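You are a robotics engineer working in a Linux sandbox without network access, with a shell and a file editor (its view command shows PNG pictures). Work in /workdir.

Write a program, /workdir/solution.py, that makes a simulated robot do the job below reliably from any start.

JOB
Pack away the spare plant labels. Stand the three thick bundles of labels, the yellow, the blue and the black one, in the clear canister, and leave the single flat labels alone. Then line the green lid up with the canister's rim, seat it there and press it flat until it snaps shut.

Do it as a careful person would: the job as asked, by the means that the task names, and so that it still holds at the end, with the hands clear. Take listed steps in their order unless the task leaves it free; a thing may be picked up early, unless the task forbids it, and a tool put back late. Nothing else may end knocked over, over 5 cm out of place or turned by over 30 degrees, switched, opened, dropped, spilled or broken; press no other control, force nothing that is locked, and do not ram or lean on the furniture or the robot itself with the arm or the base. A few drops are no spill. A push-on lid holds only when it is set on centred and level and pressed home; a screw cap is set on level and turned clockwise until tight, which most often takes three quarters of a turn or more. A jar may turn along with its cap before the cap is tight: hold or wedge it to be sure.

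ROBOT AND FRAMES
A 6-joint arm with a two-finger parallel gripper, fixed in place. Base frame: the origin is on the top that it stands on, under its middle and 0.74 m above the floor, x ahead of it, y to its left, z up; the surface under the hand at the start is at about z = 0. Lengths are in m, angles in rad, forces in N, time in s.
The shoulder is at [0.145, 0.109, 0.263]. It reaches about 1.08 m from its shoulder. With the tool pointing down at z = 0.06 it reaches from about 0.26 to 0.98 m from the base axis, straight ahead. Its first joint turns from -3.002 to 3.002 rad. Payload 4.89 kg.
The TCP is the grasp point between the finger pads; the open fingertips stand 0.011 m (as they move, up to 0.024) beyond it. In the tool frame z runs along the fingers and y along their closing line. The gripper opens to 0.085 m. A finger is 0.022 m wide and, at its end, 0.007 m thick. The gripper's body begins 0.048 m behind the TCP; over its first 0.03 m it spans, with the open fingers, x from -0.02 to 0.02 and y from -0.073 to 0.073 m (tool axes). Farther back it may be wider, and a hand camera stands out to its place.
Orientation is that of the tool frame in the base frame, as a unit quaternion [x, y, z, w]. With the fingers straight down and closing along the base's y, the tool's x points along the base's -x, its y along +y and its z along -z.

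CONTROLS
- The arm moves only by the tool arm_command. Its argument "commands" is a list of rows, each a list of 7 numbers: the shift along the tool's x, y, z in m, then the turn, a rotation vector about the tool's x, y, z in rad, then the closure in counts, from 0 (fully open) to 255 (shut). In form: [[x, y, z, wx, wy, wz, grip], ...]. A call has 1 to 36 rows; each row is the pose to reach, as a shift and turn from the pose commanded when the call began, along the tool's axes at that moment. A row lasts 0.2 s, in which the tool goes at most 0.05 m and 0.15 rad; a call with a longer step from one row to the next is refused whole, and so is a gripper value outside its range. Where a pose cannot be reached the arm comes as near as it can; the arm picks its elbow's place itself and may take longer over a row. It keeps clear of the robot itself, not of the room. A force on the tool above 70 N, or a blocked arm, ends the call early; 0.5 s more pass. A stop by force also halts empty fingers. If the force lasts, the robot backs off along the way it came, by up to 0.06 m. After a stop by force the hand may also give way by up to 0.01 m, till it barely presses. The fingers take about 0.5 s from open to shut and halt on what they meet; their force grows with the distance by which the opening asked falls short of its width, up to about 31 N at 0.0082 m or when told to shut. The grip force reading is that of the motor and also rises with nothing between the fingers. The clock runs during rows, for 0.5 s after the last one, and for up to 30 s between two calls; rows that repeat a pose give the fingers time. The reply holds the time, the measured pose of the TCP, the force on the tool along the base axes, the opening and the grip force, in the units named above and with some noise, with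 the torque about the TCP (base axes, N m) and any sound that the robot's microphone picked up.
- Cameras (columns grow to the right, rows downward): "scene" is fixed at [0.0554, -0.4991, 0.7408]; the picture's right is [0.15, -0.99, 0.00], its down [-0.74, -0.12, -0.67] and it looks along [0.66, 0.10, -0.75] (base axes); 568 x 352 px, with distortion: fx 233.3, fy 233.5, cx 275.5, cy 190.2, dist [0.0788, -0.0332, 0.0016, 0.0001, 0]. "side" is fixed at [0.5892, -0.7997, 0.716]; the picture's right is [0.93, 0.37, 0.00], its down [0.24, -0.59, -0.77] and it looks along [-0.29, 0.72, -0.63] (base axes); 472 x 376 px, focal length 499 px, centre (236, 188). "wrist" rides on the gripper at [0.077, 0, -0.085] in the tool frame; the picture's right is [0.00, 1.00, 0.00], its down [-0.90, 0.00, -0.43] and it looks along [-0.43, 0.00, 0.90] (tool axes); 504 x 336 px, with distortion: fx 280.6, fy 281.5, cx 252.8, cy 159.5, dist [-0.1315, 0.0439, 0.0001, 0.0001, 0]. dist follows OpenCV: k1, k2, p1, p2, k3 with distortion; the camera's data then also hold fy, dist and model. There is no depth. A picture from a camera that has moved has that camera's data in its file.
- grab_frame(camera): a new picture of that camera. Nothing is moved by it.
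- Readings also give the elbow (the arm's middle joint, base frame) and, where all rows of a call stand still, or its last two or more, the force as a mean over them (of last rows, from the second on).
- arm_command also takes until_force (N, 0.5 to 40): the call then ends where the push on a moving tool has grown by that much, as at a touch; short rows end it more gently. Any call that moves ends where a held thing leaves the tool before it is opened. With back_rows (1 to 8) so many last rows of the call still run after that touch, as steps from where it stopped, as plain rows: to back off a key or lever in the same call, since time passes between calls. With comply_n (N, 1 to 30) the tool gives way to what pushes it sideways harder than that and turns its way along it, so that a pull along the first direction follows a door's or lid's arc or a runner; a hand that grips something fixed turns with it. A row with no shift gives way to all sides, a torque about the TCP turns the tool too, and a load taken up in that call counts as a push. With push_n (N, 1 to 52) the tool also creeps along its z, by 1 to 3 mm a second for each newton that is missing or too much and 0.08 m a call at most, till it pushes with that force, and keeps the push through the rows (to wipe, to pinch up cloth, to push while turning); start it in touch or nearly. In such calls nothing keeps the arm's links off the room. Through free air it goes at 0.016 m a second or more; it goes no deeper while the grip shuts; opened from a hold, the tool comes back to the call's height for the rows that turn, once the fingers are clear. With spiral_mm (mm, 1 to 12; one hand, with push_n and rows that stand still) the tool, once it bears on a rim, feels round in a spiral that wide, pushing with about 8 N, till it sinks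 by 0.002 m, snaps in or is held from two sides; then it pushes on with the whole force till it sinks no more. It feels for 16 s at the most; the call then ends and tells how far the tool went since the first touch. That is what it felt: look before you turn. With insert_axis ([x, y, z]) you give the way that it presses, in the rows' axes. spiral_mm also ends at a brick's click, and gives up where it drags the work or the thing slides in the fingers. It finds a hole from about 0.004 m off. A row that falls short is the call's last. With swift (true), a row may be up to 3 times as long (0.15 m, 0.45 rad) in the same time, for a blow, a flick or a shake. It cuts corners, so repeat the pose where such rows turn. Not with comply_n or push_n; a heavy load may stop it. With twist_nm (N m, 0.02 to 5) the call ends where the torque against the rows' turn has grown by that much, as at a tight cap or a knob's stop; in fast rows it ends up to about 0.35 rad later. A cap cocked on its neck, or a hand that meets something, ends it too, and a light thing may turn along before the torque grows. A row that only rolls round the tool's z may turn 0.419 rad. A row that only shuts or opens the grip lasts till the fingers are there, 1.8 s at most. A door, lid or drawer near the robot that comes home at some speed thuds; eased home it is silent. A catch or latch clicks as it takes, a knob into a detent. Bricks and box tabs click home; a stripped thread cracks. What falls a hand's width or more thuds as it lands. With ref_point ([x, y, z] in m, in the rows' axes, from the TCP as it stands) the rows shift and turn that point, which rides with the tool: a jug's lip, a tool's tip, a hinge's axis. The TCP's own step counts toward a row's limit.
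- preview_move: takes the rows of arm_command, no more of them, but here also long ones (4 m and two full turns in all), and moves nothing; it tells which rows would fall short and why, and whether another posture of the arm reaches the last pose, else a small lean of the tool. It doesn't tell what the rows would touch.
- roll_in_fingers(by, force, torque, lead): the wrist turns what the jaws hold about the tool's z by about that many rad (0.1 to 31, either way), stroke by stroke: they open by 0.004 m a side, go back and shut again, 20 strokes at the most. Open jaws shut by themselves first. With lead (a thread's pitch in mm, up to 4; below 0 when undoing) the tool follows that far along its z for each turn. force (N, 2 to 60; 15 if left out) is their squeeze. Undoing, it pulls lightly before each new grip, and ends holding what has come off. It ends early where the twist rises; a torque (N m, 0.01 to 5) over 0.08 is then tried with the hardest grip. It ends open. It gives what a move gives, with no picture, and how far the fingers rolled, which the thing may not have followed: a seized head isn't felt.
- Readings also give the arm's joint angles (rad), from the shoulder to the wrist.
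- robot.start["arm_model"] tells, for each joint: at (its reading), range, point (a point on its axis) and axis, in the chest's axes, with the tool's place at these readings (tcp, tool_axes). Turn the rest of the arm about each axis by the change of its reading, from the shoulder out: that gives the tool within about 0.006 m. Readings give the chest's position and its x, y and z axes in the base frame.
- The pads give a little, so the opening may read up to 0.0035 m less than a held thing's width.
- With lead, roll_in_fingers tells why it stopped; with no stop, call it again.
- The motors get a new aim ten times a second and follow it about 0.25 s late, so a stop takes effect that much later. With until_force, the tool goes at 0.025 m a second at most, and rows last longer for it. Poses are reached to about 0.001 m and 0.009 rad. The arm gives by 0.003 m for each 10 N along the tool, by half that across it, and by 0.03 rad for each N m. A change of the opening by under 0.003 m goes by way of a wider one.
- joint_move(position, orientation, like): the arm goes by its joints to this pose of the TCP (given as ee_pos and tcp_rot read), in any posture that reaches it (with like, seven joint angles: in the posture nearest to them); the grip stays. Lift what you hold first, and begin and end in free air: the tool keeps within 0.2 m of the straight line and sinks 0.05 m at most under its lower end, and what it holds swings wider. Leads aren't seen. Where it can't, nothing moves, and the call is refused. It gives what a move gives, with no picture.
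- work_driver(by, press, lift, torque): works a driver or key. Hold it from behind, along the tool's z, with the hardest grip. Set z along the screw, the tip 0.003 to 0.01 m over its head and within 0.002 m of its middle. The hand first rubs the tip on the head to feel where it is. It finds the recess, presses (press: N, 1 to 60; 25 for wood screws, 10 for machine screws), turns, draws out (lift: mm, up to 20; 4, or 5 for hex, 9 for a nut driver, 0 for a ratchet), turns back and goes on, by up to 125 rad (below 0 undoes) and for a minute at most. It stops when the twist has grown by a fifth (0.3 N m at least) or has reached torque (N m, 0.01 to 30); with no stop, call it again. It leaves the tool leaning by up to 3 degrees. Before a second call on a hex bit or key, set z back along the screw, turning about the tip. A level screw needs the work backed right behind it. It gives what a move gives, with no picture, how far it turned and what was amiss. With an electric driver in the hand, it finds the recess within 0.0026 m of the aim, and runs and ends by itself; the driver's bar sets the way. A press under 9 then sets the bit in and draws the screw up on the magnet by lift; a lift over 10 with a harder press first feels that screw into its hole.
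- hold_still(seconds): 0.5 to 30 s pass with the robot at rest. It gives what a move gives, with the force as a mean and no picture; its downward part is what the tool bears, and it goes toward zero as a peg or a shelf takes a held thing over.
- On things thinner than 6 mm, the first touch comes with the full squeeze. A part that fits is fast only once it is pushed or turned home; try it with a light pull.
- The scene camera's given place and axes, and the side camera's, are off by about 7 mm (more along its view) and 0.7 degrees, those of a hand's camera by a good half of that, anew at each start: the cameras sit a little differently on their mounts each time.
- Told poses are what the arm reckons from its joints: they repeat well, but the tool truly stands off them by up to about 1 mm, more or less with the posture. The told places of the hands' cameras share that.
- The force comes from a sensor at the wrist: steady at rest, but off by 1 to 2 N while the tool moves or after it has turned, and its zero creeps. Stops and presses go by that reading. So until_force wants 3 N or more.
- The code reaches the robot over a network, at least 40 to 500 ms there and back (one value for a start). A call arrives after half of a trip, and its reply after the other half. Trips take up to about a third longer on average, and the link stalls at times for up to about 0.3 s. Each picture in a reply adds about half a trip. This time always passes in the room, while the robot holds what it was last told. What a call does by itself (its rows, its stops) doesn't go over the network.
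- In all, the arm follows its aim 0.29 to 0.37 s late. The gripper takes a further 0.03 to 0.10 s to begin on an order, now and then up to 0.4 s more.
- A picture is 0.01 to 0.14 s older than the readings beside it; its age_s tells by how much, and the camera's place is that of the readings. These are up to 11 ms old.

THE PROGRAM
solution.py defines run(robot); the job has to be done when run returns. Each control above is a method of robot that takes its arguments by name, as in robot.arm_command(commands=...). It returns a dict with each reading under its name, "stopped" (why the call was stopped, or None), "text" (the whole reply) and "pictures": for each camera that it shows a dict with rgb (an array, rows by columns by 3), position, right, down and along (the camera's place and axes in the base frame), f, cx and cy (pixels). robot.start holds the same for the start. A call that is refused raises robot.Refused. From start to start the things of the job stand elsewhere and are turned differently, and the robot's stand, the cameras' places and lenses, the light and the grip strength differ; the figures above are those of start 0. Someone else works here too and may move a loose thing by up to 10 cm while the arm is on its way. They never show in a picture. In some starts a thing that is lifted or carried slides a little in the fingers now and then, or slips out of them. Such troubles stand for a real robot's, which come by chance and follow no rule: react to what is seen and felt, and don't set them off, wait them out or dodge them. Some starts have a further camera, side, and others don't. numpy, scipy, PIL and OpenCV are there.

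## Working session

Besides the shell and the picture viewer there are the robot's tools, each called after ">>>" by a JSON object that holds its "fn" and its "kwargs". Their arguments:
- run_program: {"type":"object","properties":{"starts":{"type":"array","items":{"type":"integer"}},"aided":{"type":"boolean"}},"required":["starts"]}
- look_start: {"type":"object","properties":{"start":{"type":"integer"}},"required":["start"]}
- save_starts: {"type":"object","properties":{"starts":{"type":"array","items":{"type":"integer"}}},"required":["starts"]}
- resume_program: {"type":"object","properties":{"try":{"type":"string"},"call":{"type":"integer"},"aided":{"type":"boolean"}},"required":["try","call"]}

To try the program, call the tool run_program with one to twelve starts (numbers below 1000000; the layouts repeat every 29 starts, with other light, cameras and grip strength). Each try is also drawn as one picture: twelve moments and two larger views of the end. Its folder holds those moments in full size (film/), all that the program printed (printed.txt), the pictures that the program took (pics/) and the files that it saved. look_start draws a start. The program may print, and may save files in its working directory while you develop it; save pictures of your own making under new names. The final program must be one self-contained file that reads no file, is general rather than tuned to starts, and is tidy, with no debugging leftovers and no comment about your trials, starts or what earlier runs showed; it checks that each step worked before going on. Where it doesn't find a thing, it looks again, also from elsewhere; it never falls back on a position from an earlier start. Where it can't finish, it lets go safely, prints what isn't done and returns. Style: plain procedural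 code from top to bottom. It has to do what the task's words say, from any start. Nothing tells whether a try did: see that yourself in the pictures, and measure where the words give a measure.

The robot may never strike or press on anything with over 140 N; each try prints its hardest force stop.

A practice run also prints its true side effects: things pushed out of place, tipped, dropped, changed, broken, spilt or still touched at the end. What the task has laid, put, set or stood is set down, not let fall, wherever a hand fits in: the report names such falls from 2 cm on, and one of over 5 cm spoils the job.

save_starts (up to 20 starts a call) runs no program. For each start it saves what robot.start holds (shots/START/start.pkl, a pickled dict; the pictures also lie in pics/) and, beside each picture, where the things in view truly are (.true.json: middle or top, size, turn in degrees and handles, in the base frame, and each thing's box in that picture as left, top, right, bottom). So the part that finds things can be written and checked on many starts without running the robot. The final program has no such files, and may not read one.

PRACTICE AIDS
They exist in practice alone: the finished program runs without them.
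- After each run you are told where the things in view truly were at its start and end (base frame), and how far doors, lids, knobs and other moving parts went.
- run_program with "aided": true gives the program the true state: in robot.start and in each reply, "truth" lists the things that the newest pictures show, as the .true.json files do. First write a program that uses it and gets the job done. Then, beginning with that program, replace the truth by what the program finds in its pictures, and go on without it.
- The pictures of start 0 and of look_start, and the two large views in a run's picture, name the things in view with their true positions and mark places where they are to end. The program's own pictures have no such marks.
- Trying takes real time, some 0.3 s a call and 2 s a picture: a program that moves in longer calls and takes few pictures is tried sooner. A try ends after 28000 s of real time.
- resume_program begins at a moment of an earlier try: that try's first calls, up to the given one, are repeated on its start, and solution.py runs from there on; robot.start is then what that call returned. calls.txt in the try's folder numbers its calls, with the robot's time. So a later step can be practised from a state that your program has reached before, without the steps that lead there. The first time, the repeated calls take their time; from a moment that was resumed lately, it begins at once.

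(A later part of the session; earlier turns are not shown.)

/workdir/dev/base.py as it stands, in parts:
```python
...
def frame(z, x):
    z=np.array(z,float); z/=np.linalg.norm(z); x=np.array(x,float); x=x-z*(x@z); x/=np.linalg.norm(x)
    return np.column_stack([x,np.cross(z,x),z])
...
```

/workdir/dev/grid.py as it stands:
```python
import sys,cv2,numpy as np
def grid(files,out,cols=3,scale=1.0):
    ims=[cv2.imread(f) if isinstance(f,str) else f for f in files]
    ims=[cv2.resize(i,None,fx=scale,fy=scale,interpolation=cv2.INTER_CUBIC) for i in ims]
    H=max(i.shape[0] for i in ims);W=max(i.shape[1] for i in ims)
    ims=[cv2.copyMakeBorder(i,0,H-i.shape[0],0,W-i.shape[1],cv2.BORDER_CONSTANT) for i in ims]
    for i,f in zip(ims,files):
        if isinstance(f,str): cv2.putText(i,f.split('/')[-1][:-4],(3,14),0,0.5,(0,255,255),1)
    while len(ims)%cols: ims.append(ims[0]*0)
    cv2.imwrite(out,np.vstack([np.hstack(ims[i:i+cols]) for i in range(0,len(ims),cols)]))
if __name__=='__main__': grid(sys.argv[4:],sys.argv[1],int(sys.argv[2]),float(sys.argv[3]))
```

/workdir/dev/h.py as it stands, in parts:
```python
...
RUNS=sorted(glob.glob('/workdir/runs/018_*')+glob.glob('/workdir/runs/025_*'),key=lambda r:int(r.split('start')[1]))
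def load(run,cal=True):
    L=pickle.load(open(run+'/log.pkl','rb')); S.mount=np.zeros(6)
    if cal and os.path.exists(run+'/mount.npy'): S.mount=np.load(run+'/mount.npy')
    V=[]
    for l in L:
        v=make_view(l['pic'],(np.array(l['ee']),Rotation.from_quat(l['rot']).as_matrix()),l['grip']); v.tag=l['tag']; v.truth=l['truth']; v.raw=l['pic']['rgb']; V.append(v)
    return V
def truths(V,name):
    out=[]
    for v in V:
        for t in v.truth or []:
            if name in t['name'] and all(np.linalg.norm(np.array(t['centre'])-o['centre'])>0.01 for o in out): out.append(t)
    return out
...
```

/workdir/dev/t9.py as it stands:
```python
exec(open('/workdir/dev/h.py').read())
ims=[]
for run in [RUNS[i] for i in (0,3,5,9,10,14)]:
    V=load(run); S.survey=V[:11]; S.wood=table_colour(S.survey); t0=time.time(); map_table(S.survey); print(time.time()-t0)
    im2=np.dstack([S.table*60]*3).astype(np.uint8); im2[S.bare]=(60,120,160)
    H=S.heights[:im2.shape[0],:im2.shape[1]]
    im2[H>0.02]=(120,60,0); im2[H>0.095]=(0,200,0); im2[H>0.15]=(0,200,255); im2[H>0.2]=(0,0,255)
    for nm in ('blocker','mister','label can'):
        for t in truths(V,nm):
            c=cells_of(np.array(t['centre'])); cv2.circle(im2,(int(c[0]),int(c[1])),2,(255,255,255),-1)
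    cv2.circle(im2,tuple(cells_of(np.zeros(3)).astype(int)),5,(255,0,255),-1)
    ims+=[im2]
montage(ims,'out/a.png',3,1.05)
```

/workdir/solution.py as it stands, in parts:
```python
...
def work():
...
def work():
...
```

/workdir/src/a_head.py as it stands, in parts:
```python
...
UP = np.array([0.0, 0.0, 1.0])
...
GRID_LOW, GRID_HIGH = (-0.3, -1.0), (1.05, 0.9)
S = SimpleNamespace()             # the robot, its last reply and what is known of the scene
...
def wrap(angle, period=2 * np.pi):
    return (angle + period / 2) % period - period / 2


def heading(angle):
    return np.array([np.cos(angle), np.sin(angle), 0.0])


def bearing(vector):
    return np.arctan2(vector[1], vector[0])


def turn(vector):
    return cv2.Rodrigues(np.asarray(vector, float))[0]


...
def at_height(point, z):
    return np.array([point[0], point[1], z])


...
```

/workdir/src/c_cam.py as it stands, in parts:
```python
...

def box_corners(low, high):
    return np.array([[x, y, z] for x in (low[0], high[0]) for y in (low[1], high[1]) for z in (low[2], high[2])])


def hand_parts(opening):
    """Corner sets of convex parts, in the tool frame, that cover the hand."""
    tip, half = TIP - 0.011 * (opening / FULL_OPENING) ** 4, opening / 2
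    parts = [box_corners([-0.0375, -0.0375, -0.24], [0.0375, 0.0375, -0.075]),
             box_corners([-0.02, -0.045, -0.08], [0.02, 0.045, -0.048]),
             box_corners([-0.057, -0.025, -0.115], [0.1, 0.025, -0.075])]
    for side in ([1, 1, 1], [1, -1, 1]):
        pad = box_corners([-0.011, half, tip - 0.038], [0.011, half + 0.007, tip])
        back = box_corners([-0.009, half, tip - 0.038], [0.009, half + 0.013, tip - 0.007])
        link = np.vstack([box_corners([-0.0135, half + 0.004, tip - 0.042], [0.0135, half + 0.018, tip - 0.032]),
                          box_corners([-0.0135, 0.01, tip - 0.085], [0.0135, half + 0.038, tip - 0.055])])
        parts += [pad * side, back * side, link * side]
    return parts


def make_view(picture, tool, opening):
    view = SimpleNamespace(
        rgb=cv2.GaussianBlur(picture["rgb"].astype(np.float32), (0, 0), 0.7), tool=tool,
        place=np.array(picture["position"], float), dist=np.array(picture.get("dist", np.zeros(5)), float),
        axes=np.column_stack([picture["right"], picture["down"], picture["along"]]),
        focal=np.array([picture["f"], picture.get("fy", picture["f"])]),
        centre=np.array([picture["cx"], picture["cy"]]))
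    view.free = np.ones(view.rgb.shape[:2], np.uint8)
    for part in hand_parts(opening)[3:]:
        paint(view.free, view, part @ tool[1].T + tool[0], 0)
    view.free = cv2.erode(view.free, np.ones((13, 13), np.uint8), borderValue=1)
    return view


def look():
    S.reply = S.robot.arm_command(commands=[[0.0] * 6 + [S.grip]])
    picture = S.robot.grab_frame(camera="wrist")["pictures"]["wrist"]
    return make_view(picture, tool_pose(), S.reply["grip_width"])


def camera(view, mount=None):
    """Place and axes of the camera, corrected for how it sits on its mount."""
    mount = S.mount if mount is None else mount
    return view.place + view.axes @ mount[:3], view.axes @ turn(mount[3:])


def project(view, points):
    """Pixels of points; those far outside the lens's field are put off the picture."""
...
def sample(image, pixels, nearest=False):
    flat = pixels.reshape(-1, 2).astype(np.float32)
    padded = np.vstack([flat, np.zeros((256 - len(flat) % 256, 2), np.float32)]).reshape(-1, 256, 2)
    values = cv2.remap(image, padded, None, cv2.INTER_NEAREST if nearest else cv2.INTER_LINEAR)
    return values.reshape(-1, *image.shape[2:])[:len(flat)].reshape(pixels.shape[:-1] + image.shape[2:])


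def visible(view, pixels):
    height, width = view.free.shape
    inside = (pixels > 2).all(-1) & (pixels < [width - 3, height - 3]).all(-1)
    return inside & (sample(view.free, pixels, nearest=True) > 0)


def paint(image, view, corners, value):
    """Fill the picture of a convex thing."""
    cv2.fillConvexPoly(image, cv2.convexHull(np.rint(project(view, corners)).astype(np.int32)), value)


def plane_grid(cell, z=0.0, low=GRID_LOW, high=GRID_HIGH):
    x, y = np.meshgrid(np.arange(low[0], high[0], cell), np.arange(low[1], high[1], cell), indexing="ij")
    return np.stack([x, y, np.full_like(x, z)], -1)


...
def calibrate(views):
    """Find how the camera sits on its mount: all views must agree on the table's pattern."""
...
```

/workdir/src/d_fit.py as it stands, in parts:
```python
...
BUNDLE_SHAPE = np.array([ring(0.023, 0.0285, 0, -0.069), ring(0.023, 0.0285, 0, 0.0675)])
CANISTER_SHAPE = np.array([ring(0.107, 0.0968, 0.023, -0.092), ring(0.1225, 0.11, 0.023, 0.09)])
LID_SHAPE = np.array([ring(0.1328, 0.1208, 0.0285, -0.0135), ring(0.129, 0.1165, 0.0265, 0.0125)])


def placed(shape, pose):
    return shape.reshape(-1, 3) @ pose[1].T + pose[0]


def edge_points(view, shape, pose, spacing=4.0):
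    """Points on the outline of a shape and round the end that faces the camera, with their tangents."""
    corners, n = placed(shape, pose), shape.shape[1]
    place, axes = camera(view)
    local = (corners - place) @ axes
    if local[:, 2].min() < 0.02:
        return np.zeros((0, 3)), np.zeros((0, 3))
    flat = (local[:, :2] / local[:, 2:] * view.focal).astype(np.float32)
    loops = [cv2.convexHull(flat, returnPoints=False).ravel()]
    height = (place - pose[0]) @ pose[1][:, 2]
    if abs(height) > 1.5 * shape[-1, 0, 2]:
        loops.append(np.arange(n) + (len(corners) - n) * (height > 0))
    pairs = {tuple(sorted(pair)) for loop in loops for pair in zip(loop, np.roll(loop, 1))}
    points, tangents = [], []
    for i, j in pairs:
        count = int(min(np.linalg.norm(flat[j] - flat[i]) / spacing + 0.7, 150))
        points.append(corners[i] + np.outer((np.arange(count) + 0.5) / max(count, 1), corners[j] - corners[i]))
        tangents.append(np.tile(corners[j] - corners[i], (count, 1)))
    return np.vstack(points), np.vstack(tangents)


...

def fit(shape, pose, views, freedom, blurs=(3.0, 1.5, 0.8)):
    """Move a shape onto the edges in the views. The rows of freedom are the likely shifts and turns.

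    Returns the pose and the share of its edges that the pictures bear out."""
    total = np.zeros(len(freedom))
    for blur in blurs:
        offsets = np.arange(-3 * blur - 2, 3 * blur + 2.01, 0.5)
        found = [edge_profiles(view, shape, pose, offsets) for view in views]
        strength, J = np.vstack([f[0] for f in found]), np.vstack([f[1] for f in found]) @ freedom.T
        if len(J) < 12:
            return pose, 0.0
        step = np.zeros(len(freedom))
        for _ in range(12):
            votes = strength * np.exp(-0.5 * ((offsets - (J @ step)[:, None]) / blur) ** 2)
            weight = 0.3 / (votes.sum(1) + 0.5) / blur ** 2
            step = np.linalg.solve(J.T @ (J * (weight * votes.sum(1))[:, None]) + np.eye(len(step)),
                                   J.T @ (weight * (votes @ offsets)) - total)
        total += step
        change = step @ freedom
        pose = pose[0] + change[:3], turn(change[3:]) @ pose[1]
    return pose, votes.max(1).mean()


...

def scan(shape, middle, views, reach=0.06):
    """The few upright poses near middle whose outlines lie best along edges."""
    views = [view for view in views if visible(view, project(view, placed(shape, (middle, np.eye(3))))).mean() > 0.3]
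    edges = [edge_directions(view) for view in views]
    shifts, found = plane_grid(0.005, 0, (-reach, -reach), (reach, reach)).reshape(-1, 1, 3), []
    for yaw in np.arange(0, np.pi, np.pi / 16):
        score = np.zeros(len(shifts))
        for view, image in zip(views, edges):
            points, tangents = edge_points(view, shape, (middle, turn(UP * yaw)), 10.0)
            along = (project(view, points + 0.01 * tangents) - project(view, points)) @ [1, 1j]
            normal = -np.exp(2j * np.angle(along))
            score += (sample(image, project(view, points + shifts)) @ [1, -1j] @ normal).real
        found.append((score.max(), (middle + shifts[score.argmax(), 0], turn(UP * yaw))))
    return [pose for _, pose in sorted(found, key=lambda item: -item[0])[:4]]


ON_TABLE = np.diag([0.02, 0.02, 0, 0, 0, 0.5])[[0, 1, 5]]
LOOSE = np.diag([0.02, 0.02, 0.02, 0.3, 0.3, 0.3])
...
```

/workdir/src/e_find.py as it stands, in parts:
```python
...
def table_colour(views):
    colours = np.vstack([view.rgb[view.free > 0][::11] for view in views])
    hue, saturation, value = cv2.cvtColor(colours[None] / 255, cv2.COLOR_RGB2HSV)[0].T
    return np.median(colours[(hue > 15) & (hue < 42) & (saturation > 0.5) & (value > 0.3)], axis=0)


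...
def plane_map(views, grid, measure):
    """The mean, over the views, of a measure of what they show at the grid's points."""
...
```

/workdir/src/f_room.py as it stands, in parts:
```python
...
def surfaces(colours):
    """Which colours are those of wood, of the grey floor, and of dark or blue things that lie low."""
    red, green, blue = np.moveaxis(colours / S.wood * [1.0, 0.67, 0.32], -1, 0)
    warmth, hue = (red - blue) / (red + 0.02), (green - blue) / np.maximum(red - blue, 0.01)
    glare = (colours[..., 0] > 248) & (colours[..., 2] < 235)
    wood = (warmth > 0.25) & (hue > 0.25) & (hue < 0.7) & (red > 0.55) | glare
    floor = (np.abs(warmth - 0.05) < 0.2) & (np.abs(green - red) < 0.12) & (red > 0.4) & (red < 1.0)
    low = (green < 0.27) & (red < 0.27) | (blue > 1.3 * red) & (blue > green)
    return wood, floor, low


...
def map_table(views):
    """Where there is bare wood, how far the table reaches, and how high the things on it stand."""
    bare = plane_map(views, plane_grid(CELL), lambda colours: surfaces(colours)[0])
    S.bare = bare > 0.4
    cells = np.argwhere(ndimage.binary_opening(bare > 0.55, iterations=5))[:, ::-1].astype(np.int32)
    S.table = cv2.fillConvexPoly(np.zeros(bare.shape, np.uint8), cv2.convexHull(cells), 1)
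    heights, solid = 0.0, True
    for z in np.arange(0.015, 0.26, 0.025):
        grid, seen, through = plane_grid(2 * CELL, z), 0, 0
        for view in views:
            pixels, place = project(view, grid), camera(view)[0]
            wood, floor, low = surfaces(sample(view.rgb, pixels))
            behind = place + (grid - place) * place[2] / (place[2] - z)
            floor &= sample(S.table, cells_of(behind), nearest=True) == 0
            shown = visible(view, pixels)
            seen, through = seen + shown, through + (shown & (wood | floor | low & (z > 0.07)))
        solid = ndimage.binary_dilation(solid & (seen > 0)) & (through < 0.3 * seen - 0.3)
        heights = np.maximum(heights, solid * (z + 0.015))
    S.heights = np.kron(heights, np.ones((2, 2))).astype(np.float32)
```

View /workdir/out/a.png

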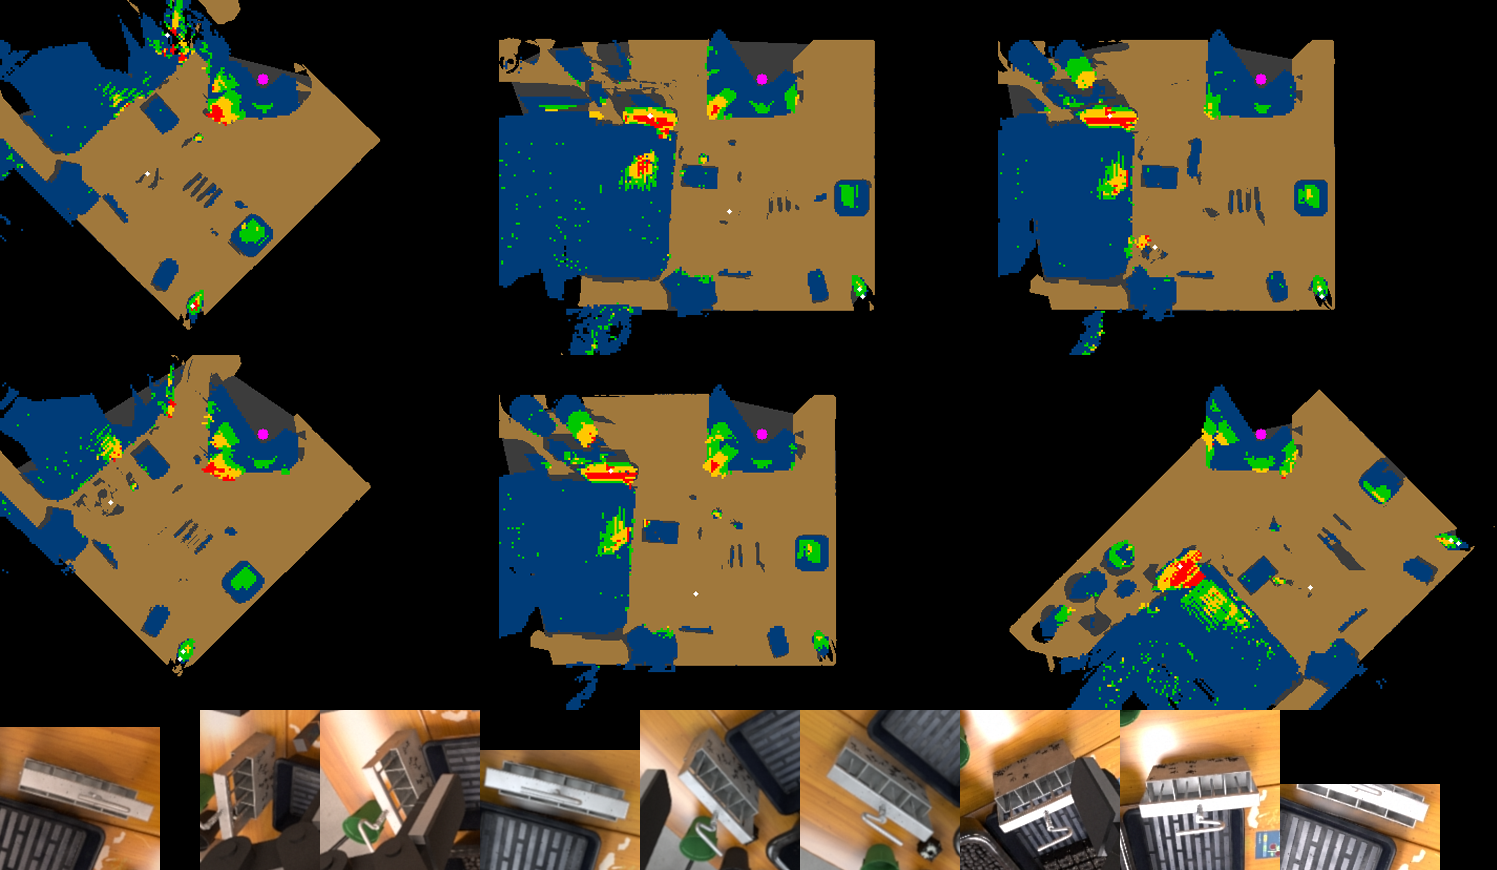

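```bash
cd /workdir; sed -i 's/(green < 0.27) & (red < 0.27)/(green < 0.43) \& (red < 0.43) \& (green < 1.3 * red + 0.03)/; s/    S.heights = np.kron(heights/    heights[np.linalg.norm(grid[..., :2], axis=-1) < 0.22] = 0\n    heights = ndimage.grey_opening(heights, 2)\n    S.heights = np.kron(heights/' src/f_room.py; sed -i 's/(0,3,5,9,10,14)/(0,3,5,6,9,10,12,13,14)/' dev/t9.py; python3 dev/t9.py >/dev/null
```

```text
(no output)
```

View /workdir/out/a.png

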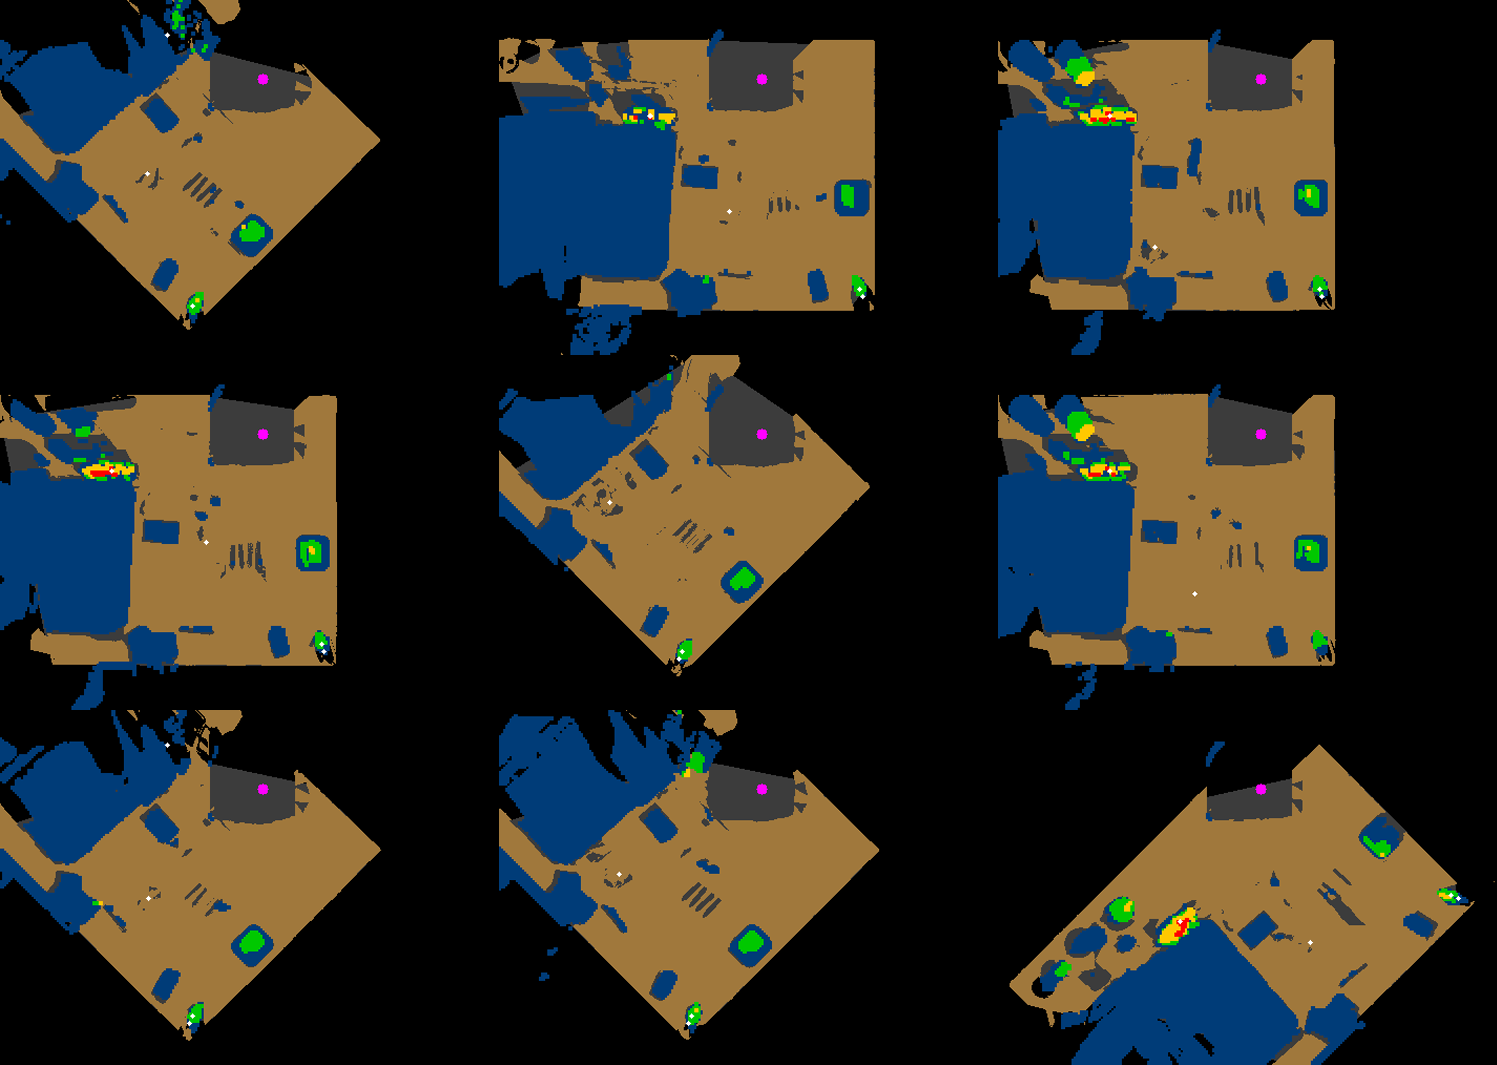

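```bash
cd /workdir; cat > dev/t10.py <<'E'
exec(open('/workdir/dev/h.py').read())
def turned(pose,pivot,vector):
    Q=turn(vector); return pivot+Q@(pose[0]-pivot),Q@pose[1]
E=[]
for run in RUNS:
    V=load(run); S.wood=table_colour(V[:11]); out=run[-7:]
    for v in V:
        if v.tag in('held','over','mid') and v.truth:
            p,R=v.tool; t=min([t for t in v.truth if 'bundle' in t['name']],key=lambda t:np.linalg.norm(t['centre']-(p-0.08*UP)))
            rel=R.T@(t['centre']-p)
            if np.linalg.norm(rel-[0,0,0.0795])>0.03: continue
            guess=(p+R@[0,0,0.0795],R@np.diag([-1,1,-1]))
            F=np.diag([.01,.001,.01,.02,.2,.02])@np.kron(np.eye(2),R.T)
            fits=[fit(BUNDLE_SHAPE,turned(guess,p+R[:,2]*0.016,R[:,1]*a),[v],F,(8,4,2,1)) for a in (0,.12,-.12,.3,-.3)]
            pose,sup=max(fits,key=lambda f:f[1]); e=R.T@(pose[0]-t['centre'])*1000; tilt=np.degrees(np.arccos(abs(pose[1][2,2])))
            E.append([*e,tilt-t['tilt'],sup])
            if np.abs(e).max()>3 or abs(tilt-t['tilt'])>2 or t['tilt']>2 or sup<0.55: print(out,v.tag,(rel*1000).round(),t['tilt'],'err',e.round(1),round(tilt,1),round(sup,2))
E=np.array(E); print(len(E),E.mean(0).round(2),E.std(0).round(2))
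E
python3 dev/t10.py
```

```text
_start0 held [ 1. -0. 80.] 1 err [-2.4  1.3  3. ] 1.7 0.77
_start2 held [-0. -0. 80.] 0 err [-11.6   2.4   3.7] 7.4 0.67
_start2 over [-1. -1. 80.] 0 err [-6.7  1.2 -9.2] 9.0 0.65
_start3 held [ 0.  0. 79.] 1 err [1.  1.4 4.8] 5.0 0.7
_start3 over [-0. -0. 80.] 0 err [ -4.1   0.4 -14. ] 10.5 0.73
_start3 mid [-0. -0. 80.] 0 err [0.4 1.1 1.3] 2.8 0.8
_start3 mid [-1.  0. 81.] 0 err [-1.2  1.1 -1.3] 2.1 0.8
_start4 held [-1.  0. 80.] 0 err [-2.   0.1  3.9] 1.6 0.76
_start4 mid [-0. -0. 80.] 0 err [-1.   0.7 -5.1] 0.2 0.7
_start5 held [ 1. -0. 79.] 0 err [-4.1  0.9  4.2] 1.8 0.68
_start5 over [-1. -0. 79.] 0 err [-3.7  0.8  5.4] 1.1 0.79
_start5 mid [-0. -0. 80.] 0 err [-4.5  0.9  4.5] 1.3 0.81
_start5 held [-0.  0. 80.] 0 err [ 0.8  0.8 -4.5] 0.6 0.83
_start5 mid [-0.  0. 80.] 0 err [-1.5  0.6 -7.7] 2.0 0.79
_start6 mid [ 2. -1. 80.] 0 err [-5.6  2.2  4.3] 1.6 0.77
_start8 held [ 0.  0. 80.] 1 err [-4.1  1.3  2.8] 2.2 0.76
_start9 held [ 0. -1. 80.] 0 err [ 4.1  0.8 -9.8] 2.0 0.77
start16 held [-0.  0. 79.] 1 err [-2.1  1.9  3.6] 1.0 0.79
start16 over [-0.  1. 79.] 1 err [-2.4  1.   3.2] 1.0 0.77
start20 over [-0.  0. 83.] 0 err [ 0.7  0.2 -4.7] 0.3 0.75
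start23 held [-1. -0. 80.] 1 err [-5.1 -1.1  7.3] 0.4 0.83
start23 over [-2.  0. 80.] 1 err [-4.6 -1.6  7.5] 0.3 0.82
start23 mid [-1. -0. 80.] 0 err [-4.9 -1.2  7.1] 0.7 0.82
start23 mid [ 1.  0. 86.] 0 err [-5.1 -1.1  4.4] 1.7 0.73
start24 held [-1.  0. 80.] 0 err [-13.8   2.3   5.4] 8.2 0.6
start24 over [-0.  0. 80.] 0 err [-2.8 -0.2  3.2] 1.6 0.75
start24 mid [ 1.  1. 79.] 0 err [ -2.8  -0.  -15.8] 7.1 0.59
start24 over [ 1.  1. 79.] 0 err [-1.5 -0.5 -6.8] 4.8 0.69
108 [-1.28  0.74 -0.33  0.83  0.85] [2.28 0.9  3.43 1.89 0.08]
```

```bash
cd /workdir; cat > dev/t9.py <<'E'
exec(open('/workdir/dev/h.py').read())
for run in RUNS:
    V=load(run); sv=V[:11]; S.wood=table_colour(sv)
    bare = plane_map(sv, plane_grid(CELL), lambda colours: surfaces(colours)[0])
    L=truths(V,'canister lid')[0]; n=heading(wrap(np.radians(L['yaw'])+np.pi/2-1,np.pi)+1); c=np.array(L['centre']); n*=np.sign(n@c); e=c+0.0855*n; out=run[-7:]
    cells = np.argwhere(ndimage.binary_opening(bare > 0.5, iterations=5)).astype(np.float32)
    hull=cv2.approxPolyDP(cv2.convexHull(cells),2.5,True)[:,0]*CELL+GRID_LOW
    best=None
    for a,b in zip(hull,np.roll(hull,-1,0)):
        t=b-a; l=np.linalg.norm(t); t/=l; m=np.array([t[1],-t[0]])
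        if l>0.3 and m@n[:2]>0.9:
            out+=' len %.2f ang %.1f off %.1f'%(l,np.degrees(wrap(bearing(m)-bearing(n))),1000*(a-e[:2])@m)
            shape=np.array([[[0,-.2,0],[0,.2,0]]]); p=at_height(e[:2]+((a-e[:2])@m)*m,0); R=turn(UP*bearing(m))
            pose,sup=fit(shape,(p,R),sv,np.array([[*R[:,0]*.01,0,0,0],[0,0,0,0,0,.05]]))
            out+=' -> ang %.1f off %.1f sup %.2f'%(np.degrees(wrap(bearing(pose[1][:,0])-bearing(n))),1000*(pose[0]-e)@n,sup)
    print(out)
E
python3 dev/t9.py
```

```text
_start0 len 0.92 ang 0.4 off 0.2 -> ang -0.5 off 0.3 sup 0.63
_start2 len 0.87 ang 0.2 off 0.6 -> ang -0.4 off -0.4 sup 0.69
_start3 len 0.92 ang 0.5 off -0.8 -> ang 0.4 off 3.1 sup 0.63
_start4 len 0.85 ang -0.3 off -0.1 -> ang -0.4 off -1.2 sup 0.71
_start5 len 0.92 ang 0.4 off 0.2 -> ang 0.2 off 3.1 sup 0.62
_start6 len 0.79 ang 0.3 off 2.9 -> ang 0.0 off 2.1 sup 0.58
_start7 len 0.81 ang 0.0 off 0.5 -> ang 0.0 off 1.3 sup 0.64
_start8 len 0.91 ang 0.5 off -0.7 -> ang 0.5 off 3.1 sup 0.53
_start9 len 0.92 ang 0.4 off 0.2 -> ang -0.3 off -0.5 sup 0.65
start10 len 0.90 ang 0.2 off 3.3 -> ang 0.3 off 3.5 sup 0.69
start12 len 0.79 ang 0.3 off 2.9 -> ang 0.1 off 2.0 sup 0.60
start16 len 0.92 ang 0.2 off 1.2 -> ang 0.2 off 3.2 sup 0.63
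start18 len 0.92 ang 0.5 off -0.7 -> ang -0.3 off 2.1 sup 0.56
start20 len 0.92 ang 0.4 off 0.2 -> ang 0.3 off 2.5 sup 0.58
start23 len 0.61 ang 0.5 off -4.3 -> ang 0.2 off -3.9 sup 0.79
start24 len 0.92 ang 0.4 off -2.6 -> ang -0.5 off 0.1 sup 0.61
```

```bash
cd /workdir; cat > src/a_head.py <<'E'
"""Stand three bundles of plant labels in a clear canister, then seat its lid and snap it shut.

A pose is a pair: a place and a matrix whose columns are the axes, both in the base frame.
"""
from types import SimpleNamespace

import cv2
import numpy as np
from scipy import ndimage
from scipy.optimize import least_squares
from scipy.spatial.transform import Rotation

UP = np.array([0.0, 0.0, 1.0])
BUNDLES = ("yellow", "blue", "black")
BUNDLE = np.array([0.025, 0.031, 0.138])
CANISTER = np.array([0.124, 0.112, 0.184])
LID = np.array([0.133, 0.121, 0.027])
SIZES = {"canister": CANISTER, "lid": LID, **dict.fromkeys(BUNDLES, BUNDLE)}

FULL_OPENING = 0.0851
TIP = 0.0222                      # fingertips beyond the TCP at an opening near 0.03 m
SHUT_TIP = 0.024
CAMERA_IN_TOOL = np.array([0.077, 0.0, -0.085])
TRAVEL_Z = 0.38                   # TCP heights at which the hand and its load clear everything
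LEVEL_TRAVEL_Z = 0.33

CELL = 0.004                      # the maps of the table
GRID_LOW, GRID_HIGH = (-0.3, -1.0), (1.05, 0.9)

S = SimpleNamespace()             # the robot, its last reply and what is known of the scene


class Trouble(Exception):
    """A step did not work."""


# ---------------------------------------------------------------- geometry

def wrap(angle):
    return (angle + np.pi) % (2 * np.pi) - np.pi


def heading(angle):
    return np.array([np.cos(angle), np.sin(angle), 0.0])


def bearing(vector):
    return np.arctan2(vector[1], vector[0])


def unit(vector):
    return vector / (np.linalg.norm(vector) + 1e-12)


def turn(vector):
    return cv2.Rodrigues(np.asarray(vector, float))[0]


def turn_vector(R):
    return Rotation.from_matrix(R).as_rotvec()


def turn_onto(a, b):
    """The shortest turn that brings direction a onto b."""
    return turn(unit(np.cross(a, b)) * np.arccos(np.clip(a @ b, -1, 1)))


def at_height(point, z):
    return np.array([point[0], point[1], z])


def shifted(pose, offset):
    """The pose moved along its own axes."""
    return pose[0] + pose[1] @ offset, pose[1]


def within(frame, pose):
    return frame[1].T @ (pose[0] - frame[0]), frame[1].T @ pose[1]


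def out_of(frame, pose):
    return frame[0] + frame[1] @ pose[0], frame[1] @ pose[1]


def placed(points, pose):
    return points.reshape(-1, 3) @ pose[1].T + pose[0]


def box_corners(low, high):
    return np.array([[x, y, z] for x in (low[0], high[0]) for y in (low[1], high[1]) for z in (low[2], high[2])])


def pointing_down(yaw):
    """Fingers down; the camera looks along yaw and the jaws close across it."""
    return np.column_stack([-heading(yaw), heading(yaw + np.pi / 2), -UP])


E
cat > src/b_arm.py <<'E'
# ---------------------------------------------------------------- arm

JOINTS = [0, 1, 3, 4, 5, 6]       # the readings that belong to real joints


def load_arm_model(start):
    model, chest = start["arm_model"], np.array(start["chest position"])
    axes = np.array(model["axis"])[JOINTS]
    S.arm = SimpleNamespace(
        zero=np.array(model["at"])[JOINTS], limits=np.array(model["range"])[JOINTS],
        points=np.array(model["point"])[JOINTS] + chest,
        axes=axes / np.linalg.norm(axes, axis=1, keepdims=True),
        tcp=np.array(model["tcp"]) + chest,
        tool=Rotation.from_matrix(np.array(model["tool_axes"]).T).as_matrix())


def forward(q):
    """Tool place and axes, and each joint's point and axis, at joint angles q."""
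    R, shift, points, axes = np.eye(3), np.zeros(3), [], []
    for point, axis, angle in zip(S.arm.points, S.arm.axes, q - S.arm.zero):
        points.append(R @ point + shift)
        axes.append(R @ axis)
        Q = turn(axis * angle)
        shift, R = shift + R @ (point - Q @ point), R @ Q
    return R @ S.arm.tcp + shift, R @ S.arm.tool, np.array(points), np.array(axes)


def inverse(p, R, seed):
    """Joint angles near seed that reach the pose, or None."""
    q = np.array(seed, float)
    for _ in range(40):
        place, tool, points, axes = forward(q)
        error = np.r_[p - place, 0.3 * turn_vector(R @ tool.T)]
        if np.linalg.norm(error) < 2e-4:
            middle = S.arm.limits.mean(1)
            q = wrap(q - middle) + middle
            inside = (q > S.arm.limits[:, 0] + 0.04) & (q < S.arm.limits[:, 1] - 0.04)
            return q if inside.all() else None
        J = np.vstack([np.cross(axes, place - points).T, 0.3 * axes.T])
        step = np.linalg.solve(J.T @ J + 1e-5 * np.eye(6), J.T @ error)
        q += step / max(1.0, np.abs(step).max() / 0.5)
    return None


def is_level(R):
    return abs(R[2, 1]) > 0.7


def posture(p, R):
    """Joint angles for a pose, with the hand hanging from the wrist or held out level, or None."""
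    base = bearing(p - 0.25 * R[:, 2]) - 0.25
    if is_level(R):
        return inverse(p, R, [base, 1.0, 1.2, 0.63, wrap(bearing(R[:, 2]) - base - np.pi / 2), -R[2, 1] * np.pi / 2])
    return inverse(p, R, [base, 0.2, 1.5, 1.3, np.pi / 2, wrap(base - bearing(R[:, 1]) + np.pi / 2)])


def over(p, R):
    """The pose raised to the height for travel."""
    return at_height(p, max(p[2], LEVEL_TRAVEL_Z if is_level(R) else TRAVEL_Z)), R


def strain(poses):
    """0 if the arm runs through the poses with ease; more near its limits; infinite beyond them."""
    qs = [posture(*pose) for pose in poses]
    if any(q is None for q in qs) or np.abs(np.diff(qs, axis=0)).max() > 2.5:
        return np.inf
    elbow, wrist = np.array(qs)[:, 2], np.abs(qs)[:, 4]
    return 4 * np.maximum([elbow - 2.45, 0.8 - elbow, 0.45 - wrist, wrist - 2.75], 0).max(1).sum()


def joints():
    return np.array(S.reply["joint angles"])[JOINTS]


def tool_pose():
    return np.array(S.reply["ee_pos"], float), Rotation.from_quat(S.reply["tcp_rot"]).as_matrix()


def command(control, **arguments):
    """Call one of the robot's moves. Returns why it stopped early, or None."""
    try:
        S.reply = control(**arguments)
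    except S.robot.Refused as refusal:
        raise Trouble(f"a move was refused: {refusal}")
    if S.held and ("left the tool" in (S.reply["stopped"] or "") or S.reply["grip_width"] < 0.01):
        name, S.held = S.held, None
        S.places[name] = tool_pose()[0]
        raise Trouble(f"the {name} one slipped out" if name in BUNDLES else "the lid slipped out")
    return S.reply["stopped"]


def follow(poses, **options):
    """Run through the poses, one a row. Returns whether a touch that was asked for ended the move."""
    poses = list(poses) + [poses[-1]]
    for first in range(0, len(poses), 36):
        here, part = tool_pose(), poses[first:first + 36]
        rows = [[*map(float, p), *map(float, turn_vector(R)), S.grip] for p, R in (within(here, pose) for pose in part)]
        stopped = command(S.robot.arm_command, commands=rows, **options)
        if stopped and "until_force" in options:
            return True
        p, R = within(tool_pose(), part[-1])
        if stopped or np.linalg.norm(p) > 0.012 or np.linalg.norm(turn_vector(R)) > 0.06:
            raise Trouble(stopped or "the arm fell short of a pose")
    return False


def path(poses, step):
    """Short steps from where the tool is through the poses."""
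    steps, (p0, R0) = [], tool_pose()
    for p1, R1 in poses:
        w = turn_vector(R0.T @ R1)
        n = int(max(np.linalg.norm(p1 - p0) / step, np.linalg.norm(w) / min(0.1, 7 * step))) + 1
        steps += [(p0 + (p1 - p0) * k / n, R0 @ turn(w * k / n)) for k in range(1, n + 1)]
        p0, R0 = p1, R1
    return steps


def move(*poses, step=0.025, **options):
    return follow(path(poses, step), **options)


def travel(p, R):
    """Cross the table by the joints above everything on it, then come down on the pose."""
    high, goal = over(*tool_pose()), posture(*over(p, R))
    if goal is None:
        raise Trouble("a pose is out of reach")
    if high[0][2] > tool_pose()[0][2] + 0.01:
        move(high)
    start = joints()
    legs = int(np.abs(goal - start)[:5].max() / 0.9) + 1
    for leg in range(1, legs + 1):
        q = start + (goal - start) * leg / legs
        place, axes = over(*forward(q)[:2]) if leg < legs else over(p, R)
        if leg == legs or abs(q[4]) > 0.3:
            stopped = command(S.robot.joint_move, position=place.tolist(), like=np.insert(q, 2, 0).tolist(),
                              orientation=Rotation.from_matrix(axes).as_quat().tolist())
            if stopped:
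                raise Trouble(stopped)
    if p[2] < tool_pose()[0][2] - 0.005:
        move((p, R))


def set_grip(opening):
    """Open the jaws to this width, or shut them with 0. Returns the width reached."""
    S.grip = int(round(255 * (1 - opening / FULL_OPENING)))
    command(S.robot.arm_command, commands=[[0.0] * 6 + [S.grip]] * 4)
    return S.reply["grip_width"]


def take(name, narrowest, widest):
    """Shut the jaws on a thing, and note how it lies in the hand."""
    pose = S.things.pop(name)
    if not narrowest < set_grip(0) < widest:
        set_grip(0.045)
        raise Trouble("the jaws did not close on the right thing")
    S.held, S.hold = name, within(tool_pose(), pose)


def release(opening):
    S.things[S.held] = out_of(tool_pose(), S.hold)
    S.places[S.held], S.held = S.things[S.held][0], None
    set_grip(opening)


E
python3 - <<'E'
s=open('/workdir/src/c_cam.py').read()
a=s.index('def box_corners'); b=s.index('def hand_parts')
s=s[:a]+s[b:]
s=s.replace('''    S.reply = S.robot.arm_command(commands=[[0.0] * 6 + [S.grip]])
''','''    command(S.robot.arm_command, commands=[[0.0] * 6 + [S.grip]])
''')
s=s.replace("paint(view.free, view, part @ tool[1].T + tool[0], 0)","paint(view.free, view, placed(part, tool))")
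s=s.replace('''def paint(image, view, corners, value):
    """Fill the picture of a convex thing."""
    cv2.fillConvexPoly(image, cv2.convexHull(np.rint(project(view, corners)).astype(np.int32)), value)
''','''def paint(mask, view, corners):
    """Blank out the picture of a convex thing."""
    return cv2.fillConvexPoly(mask, cv2.convexHull(np.rint(project(view, corners)).astype(np.int32)), 0)


def without(view, corners):
    """The view, less what a convex thing covers."""
    return SimpleNamespace(**{**vars(view), "free": paint(view.free.copy(), view, corners)})
''')
s=s.rstrip('\n')+'\n\n\n'
open('/workdir/src/c_cam.py','w').write(s)
s=open('/workdir/src/d_fit.py').read()
a=s.index('def placed'); b=s.index('def edge_points')
s=s[:a]+s[b:]
s=s.replace('''0.0125)])


def edge_points''','''0.0125)])
SHAPES = {"canister": CANISTER_SHAPE, "lid": LID_SHAPE, **dict.fromkeys(BUNDLES, BUNDLE_SHAPE)}

# How far a thing is likely to be off: one row for each way in which it may shift or turn.
ON_TABLE = np.diag([0.02, 0.02, 0, 0, 0, 0.5])[[0, 1, 5]]
RESTING = np.diag([0.02, 0.02, 0.002, 0.04, 0.04, 0.5])
NEAR = (8.0, 4.0, 2.0, 1.0)       # blurs, in pixels, for things close to the camera and for others
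FAR = (3.0, 1.5, 0.8)


def edge_points''')
s=s[:s.index('ON_TABLE = np.diag',s.index('def scan'))]
s=s.replace('''def fit(shape, pose, views, freedom, blurs=(3.0, 1.5, 0.8)):
    """Move a shape onto the edges in the views. The rows of freedom are the likely shifts and turns.

    Returns the pose and the share of its edges that the pictures bear out."""''','''def fit(shape, pose, views, freedom, blurs=FAR):
    """Move a shape onto the edges in the views. Returns the pose and the share of its edges that they bear out."""''')
open('/workdir/src/d_fit.py','w').write(s)
E
cat > src/e_find.py <<'E'
# ---------------------------------------------------------------- finding things

# Colours as multiples of the table's: of faces turned up, and of the bundles' sides.
TINTS = {"yellow": [1.16, 1.55, 1.5], "blue": [0.47, 0.84, 2.45], "black": [0.47, 0.68, 1.42],
         "lid": [0.75, 1.58, 1.93], "canister": [0.77, 0.87, 1.2]}
SIDE_TINTS = {"yellow": [0.78, 0.86, 0.56], "blue": [0.47, 0.58, 1.15], "black": [0.44, 0.45, 0.62]}


def table_colour(views):
    colours = np.vstack([view.rgb[view.free > 0][::11] for view in views])
    hue, saturation, value = cv2.cvtColor(colours[None] / 255, cv2.COLOR_RGB2HSV)[0].T
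    return np.median(colours[(hue > 15) & (hue < 42) & (saturation > 0.5) & (value > 0.3)], axis=0)


def likeness(colours, tint, shade=0.3, cast=0.14):
    gap = np.log((colours + 8) / (np.minimum(S.wood * np.float32(tint), 255) + 8))
    light = gap.mean(-1)
    return np.exp(-0.5 * ((light / shade) ** 2 + ((gap - light[..., None]) ** 2).sum(-1) / cast ** 2))


def plane_map(views, grid, measure):
    """The mean, over the views, of a measure of what they show at the grid's points."""
    total, count = 0.0, 1.0
    for view in views:
        pixels = project(view, grid)
        seen = visible(view, pixels)
        total, count = total + measure(sample(view.rgb, pixels)) * seen, count + seen
    return total / count


def patch(length, width, yaw=0.0):
    """A filter, in grid cells, that averages over a turned rectangle."""
    cells = plane_grid(CELL, 0, (-0.096, -0.096), (0.098, 0.098)) @ turn(UP * yaw)
    inside = (np.abs(cells[..., 0]) < length / 2) & (np.abs(cells[..., 1]) < width / 2)
    return inside / inside.sum()


def peaks(scores, grid, count):
    """The best places in a stack of score maps, each with the index of its map."""
    best = np.max(scores, axis=0)
    i, j = np.nonzero((best == ndimage.maximum_filter(best, 15)) & (best > 0))
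    return [(grid[i[k], j[k]], np.argmax([score[i[k], j[k]] for score in scores]))
            for k in np.argsort(-best[i, j])[:count]]


def colour_match(name, pose, views):
    """Near 1 if the views show the thing's colour on whichever of its faces is turned up."""
    k = np.argmax(np.abs(pose[1][2]))
    points = box_corners(-0.25 * SIZES[name], 0.25 * SIZES[name])
    points[:, k] = np.sign(pose[1][2, k]) * (SIZES[name][k] / 2 - 0.001)
    found = []
    for view in views:
        pixels = project(view, placed(points, pose))
        found += list(likeness(sample(view.rgb, pixels)[visible(view, pixels)], TINTS[name], 0.4, 0.2))
    match = min(1.0, 2 * sum(found) / (len(found) + 1))
    return 0.75 + 0.25 * match if name == "canister" else match


def best_fit(name, guesses, views, blurs=FAR):
    """Fit each guess, a pose with its freedom. Returns the best pose and how sure it is."""
    fits = [fit(SHAPES[name], pose, views, freedom, blurs) for pose, freedom in guesses]
    scored = [(pose, support * colour_match(name, pose, views)) for pose, support in fits]
    return max(scored, key=lambda item: item[1], default=(None, 0.0))


def canister_guesses(views):
    """Poses whose outline fits, round each place where the table shows through a tint."""
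    grid = plane_grid(CELL, 0.7 * CANISTER[2])
    tint = plane_map(views, grid, lambda colours: likeness(colours, TINTS["canister"], 0.3, 0.1))
    return [(pose, ON_TABLE) for p, _ in peaks([cv2.filter2D(tint, -1, patch(0.1, 0.1))], grid, 3)
            for pose in scan(CANISTER_SHAPE, at_height(p, CANISTER[2] / 2), views)]


def lid_guesses(views):
    """Poses at the greenest place on the table, and at the height of the canister's rim."""
    guesses = []
    for z in (LID[2] / 2, CANISTER[2]):
        grid = plane_grid(CELL, z + LID[2] / 2)
        green = plane_map(views, grid, lambda colours: likeness(colours, TINTS["lid"]))
        guesses += [(pose, RESTING) for p, _ in peaks([cv2.filter2D(green, -1, patch(0.12, 0.12))], grid, 1)
                    for pose in scan(LID_SHAPE, at_height(p, z), views, 0.03)]
    return guesses


def bundle_guesses(name, views):
    """Poses at small patches of its colour as high as a standing bundle, and at strips on the table."""
    def shows(tint, z, *tolerances):
        return plane_map(views, plane_grid(CELL, z), lambda colours: likeness(colours, tint, *tolerances))

    grid, yaws = plane_grid(CELL), np.arange(0, np.pi, np.pi / 16)
    tops = cv2.filter2D(shows(TINTS[name], BUNDLE[2]), -1, patch(0.02, 0.02) - patch(0.06, 0.06))
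    tops *= 0.2 + shows(SIDE_TINTS[name], 0.6 * BUNDLE[2], 0.4, 0.25)
    guesses = [((at_height(p, BUNDLE[2] / 2), turn(UP * yaw)), ON_TABLE)
               for p, _ in peaks([tops], grid, 4) for yaw in yaws[::4]]
    low = shows(TINTS[name], BUNDLE[0])
    strips = [cv2.filter2D(low, -1, patch(0.13, 0.022, yaw) - patch(0.18, 0.06, yaw)) for yaw in yaws]
    for p, k in peaks(strips, grid, 4):
        for down in (0, 1):
            R = turn(UP * yaws[k]) @ turn([0, np.pi / 2, 0]) @ turn(UP * down * np.pi / 2)
            guesses.append(((at_height(p, BUNDLE[down] / 2), R), RESTING))
    return guesses


def search(name, views):
    """Look for a thing anywhere in the views, and note its pose. Returns whether it was found."""
    if name in BUNDLES:
        guesses = bundle_guesses(name, views)
    else:
        guesses = lid_guesses(views) if name == "lid" else canister_guesses(views)
    pose, sure = best_fit(name, guesses, views)
    found = sure > (0.52 if name == "canister" else 0.66)
    if found:
        S.things[name], S.places[name] = pose, pose[0]
    return found


def confirm(name, views):
    """Refine a thing's pose with new views, or forget it if it isn't there. Returns whether it is."""
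    pose, sure = best_fit(name, [(S.things.pop(name), ON_TABLE)], views, (5.0, *FAR))
    found = sure > (0.45 if name == "canister" else 0.55)
    if found:
        S.things[name], S.places[name] = pose, pose[0]
    return found


E
cat > src/f_room.py <<'E'
# ---------------------------------------------------------------- the table and the room on it

def surfaces(colours):
    """Which colours are those of wood, of the grey floor, and of dark or blue things that lie low."""
    red, green, blue = np.moveaxis(colours / S.wood * [1.0, 0.67, 0.32], -1, 0)
    warmth, hue = (red - blue) / (red + 0.02), (green - blue) / np.maximum(red - blue, 0.01)
    glare = (colours[..., 0] > 248) & (colours[..., 2] < 235)
    wood = (warmth > 0.25) & (hue > 0.25) & (hue < 0.7) & (red > 0.55) | glare
    floor = (np.abs(warmth - 0.05) < 0.2) & (np.abs(green - red) < 0.12) & (red > 0.4) & (red < 1.0)
    dark = (np.maximum(red, green) < 0.43) & (green < 1.3 * red + 0.03)
    return wood, floor, dark | (blue > 1.3 * red) & (blue > green)


def map_value(image, points):
    """What a map of the table holds under the points."""
    return sample(image.astype(np.float32), (points[..., 1::-1] - GRID_LOW[::-1]) / CELL, nearest=True)


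def gaps(points, name):
    """How far the points are from a thing, taken as a box with round upright corners."""
    (p, R), size = S.things[name], SIZES[name]
    corner = 0.2 * size[:2].min()
    beyond = np.abs((points - p) @ R) - size / 2 + [corner, corner, 0]
    return np.maximum(np.linalg.norm(np.maximum(beyond[..., :2], 0), axis=-1) - corner, beyond[..., 2])


def carve_heights(views):
    """How high things may stand: up to where the views show the table or the floor through a place."""
    heights, solid = 0.0, True
    for z in np.arange(0.015, 0.26, 0.025):
        grid, seen, through = plane_grid(2 * CELL, z), 0, 0
        for view in views:
            pixels, place = project(view, grid), camera(view)[0]
            wood, floor, low = surfaces(sample(view.rgb, pixels))
            floor &= map_value(S.table, place + (grid - place) * place[2] / (place[2] - z)) == 0
            shown = visible(view, pixels)
            seen, through = seen + shown, through + (shown & (wood | floor | low & (z > 0.07)))
        solid = ndimage.binary_dilation(solid & (seen > 0)) & (through < 0.3 * seen - 0.3)
        heights = np.maximum(heights, solid * (z + 0.015))
    return np.kron(ndimage.grey_opening(heights, 2), np.ones((2, 2)))[:S.table.shape[0], :S.table.shape[1]]


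def map_table(views):
    """The table's outline and edges, its bare places, and the height of all that is no part of the job."""
    grid = plane_grid(CELL)
    wood = plane_map(views, grid, lambda colours: surfaces(colours)[0])
    outline = cv2.convexHull(np.argwhere(ndimage.binary_opening(wood > 0.5, iterations=5)).astype(np.int32))
    S.table = cv2.fillConvexPoly(np.zeros(wood.shape, np.uint8), outline[..., ::-1].copy(), 1)
    corners = [grid[i, j] for i, j in cv2.approxPolyDP(outline, 2.5, True)[:, 0]]
    S.edges = [(a, np.cross(unit(b - a), UP)) for a, b in zip(corners, np.roll(corners, -1, 0))
               if np.linalg.norm(b - a) > 0.3]
    known = np.zeros(wood.shape, bool)
    for name, (p, _) in S.things.items():
        known |= gaps(grid + p[2] * UP, name) < 0.012
    S.bare = (wood > 0.4) | known
    heights = carve_heights(views) * ~known * (np.linalg.norm(grid, axis=-1) > 0.22)
    tall = ndimage.binary_opening(heights > 0.095, np.ones((5, 5)))
    S.heights = np.where(ndimage.binary_dilation(tall, np.ones((15, 15))), 0.24, np.minimum(heights, 0.07))


def crowding(poses, opening, ignore=()):
    """0 if the hand is clear of everything at these poses; some 5 or more if it would hit something."""
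    cloud = np.vstack([(part[:, None] * share + part * (1 - share)).reshape(-1, 3)
                       for part in hand_parts(opening) for share in (0.2, 0.4)])
    points = np.vstack([placed(cloud, pose) for pose in poses])
    depth = (map_value(S.heights, points) - points[:, 2]) * map_value(S.table, points)
    nearest = min([gaps(points, name).min() for name in S.things if name not in ignore], default=1.0)
    return min(6.0, 100 * np.mean(depth > 0)) + 60 * np.clip(depth.max(), 0, 0.05) + 1000 * max(0.0, 0.008 - nearest)


def free_spots(near):
    """Bare places near a point, well within the table and the arm's reach and away from the job's things."""
    grid = plane_grid(CELL)
    room = ndimage.distance_transform_edt(S.bare & (S.heights < 0.02)) * CELL
    allowed = (ndimage.distance_transform_edt(S.table) * CELL > 0.1) & (room > 0.03)
    allowed &= np.abs(np.linalg.norm(grid, axis=-1) - 0.56) < 0.2
    for name, (p, _) in S.things.items():
        allowed &= gaps(grid + p[2] * UP, name) > 0.085
    score = 2 + 4 * np.minimum(room, 0.07) - np.linalg.norm(grid - at_height(near, 0), axis=-1)
    return [p for p, _ in peaks([score * allowed], grid, 5)]


E
cat > src/g_look.py <<'E'
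# ---------------------------------------------------------------- looking about

def look_past_load():
    view = look()
    return without(view, placed(1.15 * SHAPES[S.held], out_of(view.tool, S.hold))) if S.held else view


def look_down(eye, yaw):
    R = pointing_down(yaw)
    travel(eye - R @ CAMERA_IN_TOOL, R)
    return look_past_load()


def survey():
    """Views of the whole table, from two sweeps round the base."""
    sweeps = [(np.linspace(-1.8, 0.85, 7), np.pi / 2), (np.linspace(1.55, -1.4, 7), -np.pi / 2)]
    return [look_down(0.55 * heading(angle) + 0.6 * UP, angle + across) for angles, across in sweeps for angle in angles]


def look_round(point, height=0.5):
    """Views of a point from three sides."""
    views = []
    for yaw in bearing(point) + np.array([-2.0, 0.0, 2.0]):
        eye = point - 0.3 * height * heading(yaw)
        views.append(look_down(np.clip(np.hypot(*eye[:2]), 0.36, 0.74) * heading(bearing(eye)) + height * UP, yaw))
    return views


def locate(name):
    """A thing's pose. If it isn't known, look round its last place, then over the whole table."""
    if name in S.things or name in S.places and search(name, look_round(S.places[name])) or search(name, survey()):
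        return S.things[name]
    raise Trouble(f"the {name} one is not to be seen" if name in BUNDLES else f"the {name} is not to be seen")


def take_stock():
    """Survey the table, find out how the camera sits, and find the things of the job."""
    views = survey()
    S.wood = table_colour(views)
    calibrate(views)
    for name in ("canister", "lid"):
        search(name, views)
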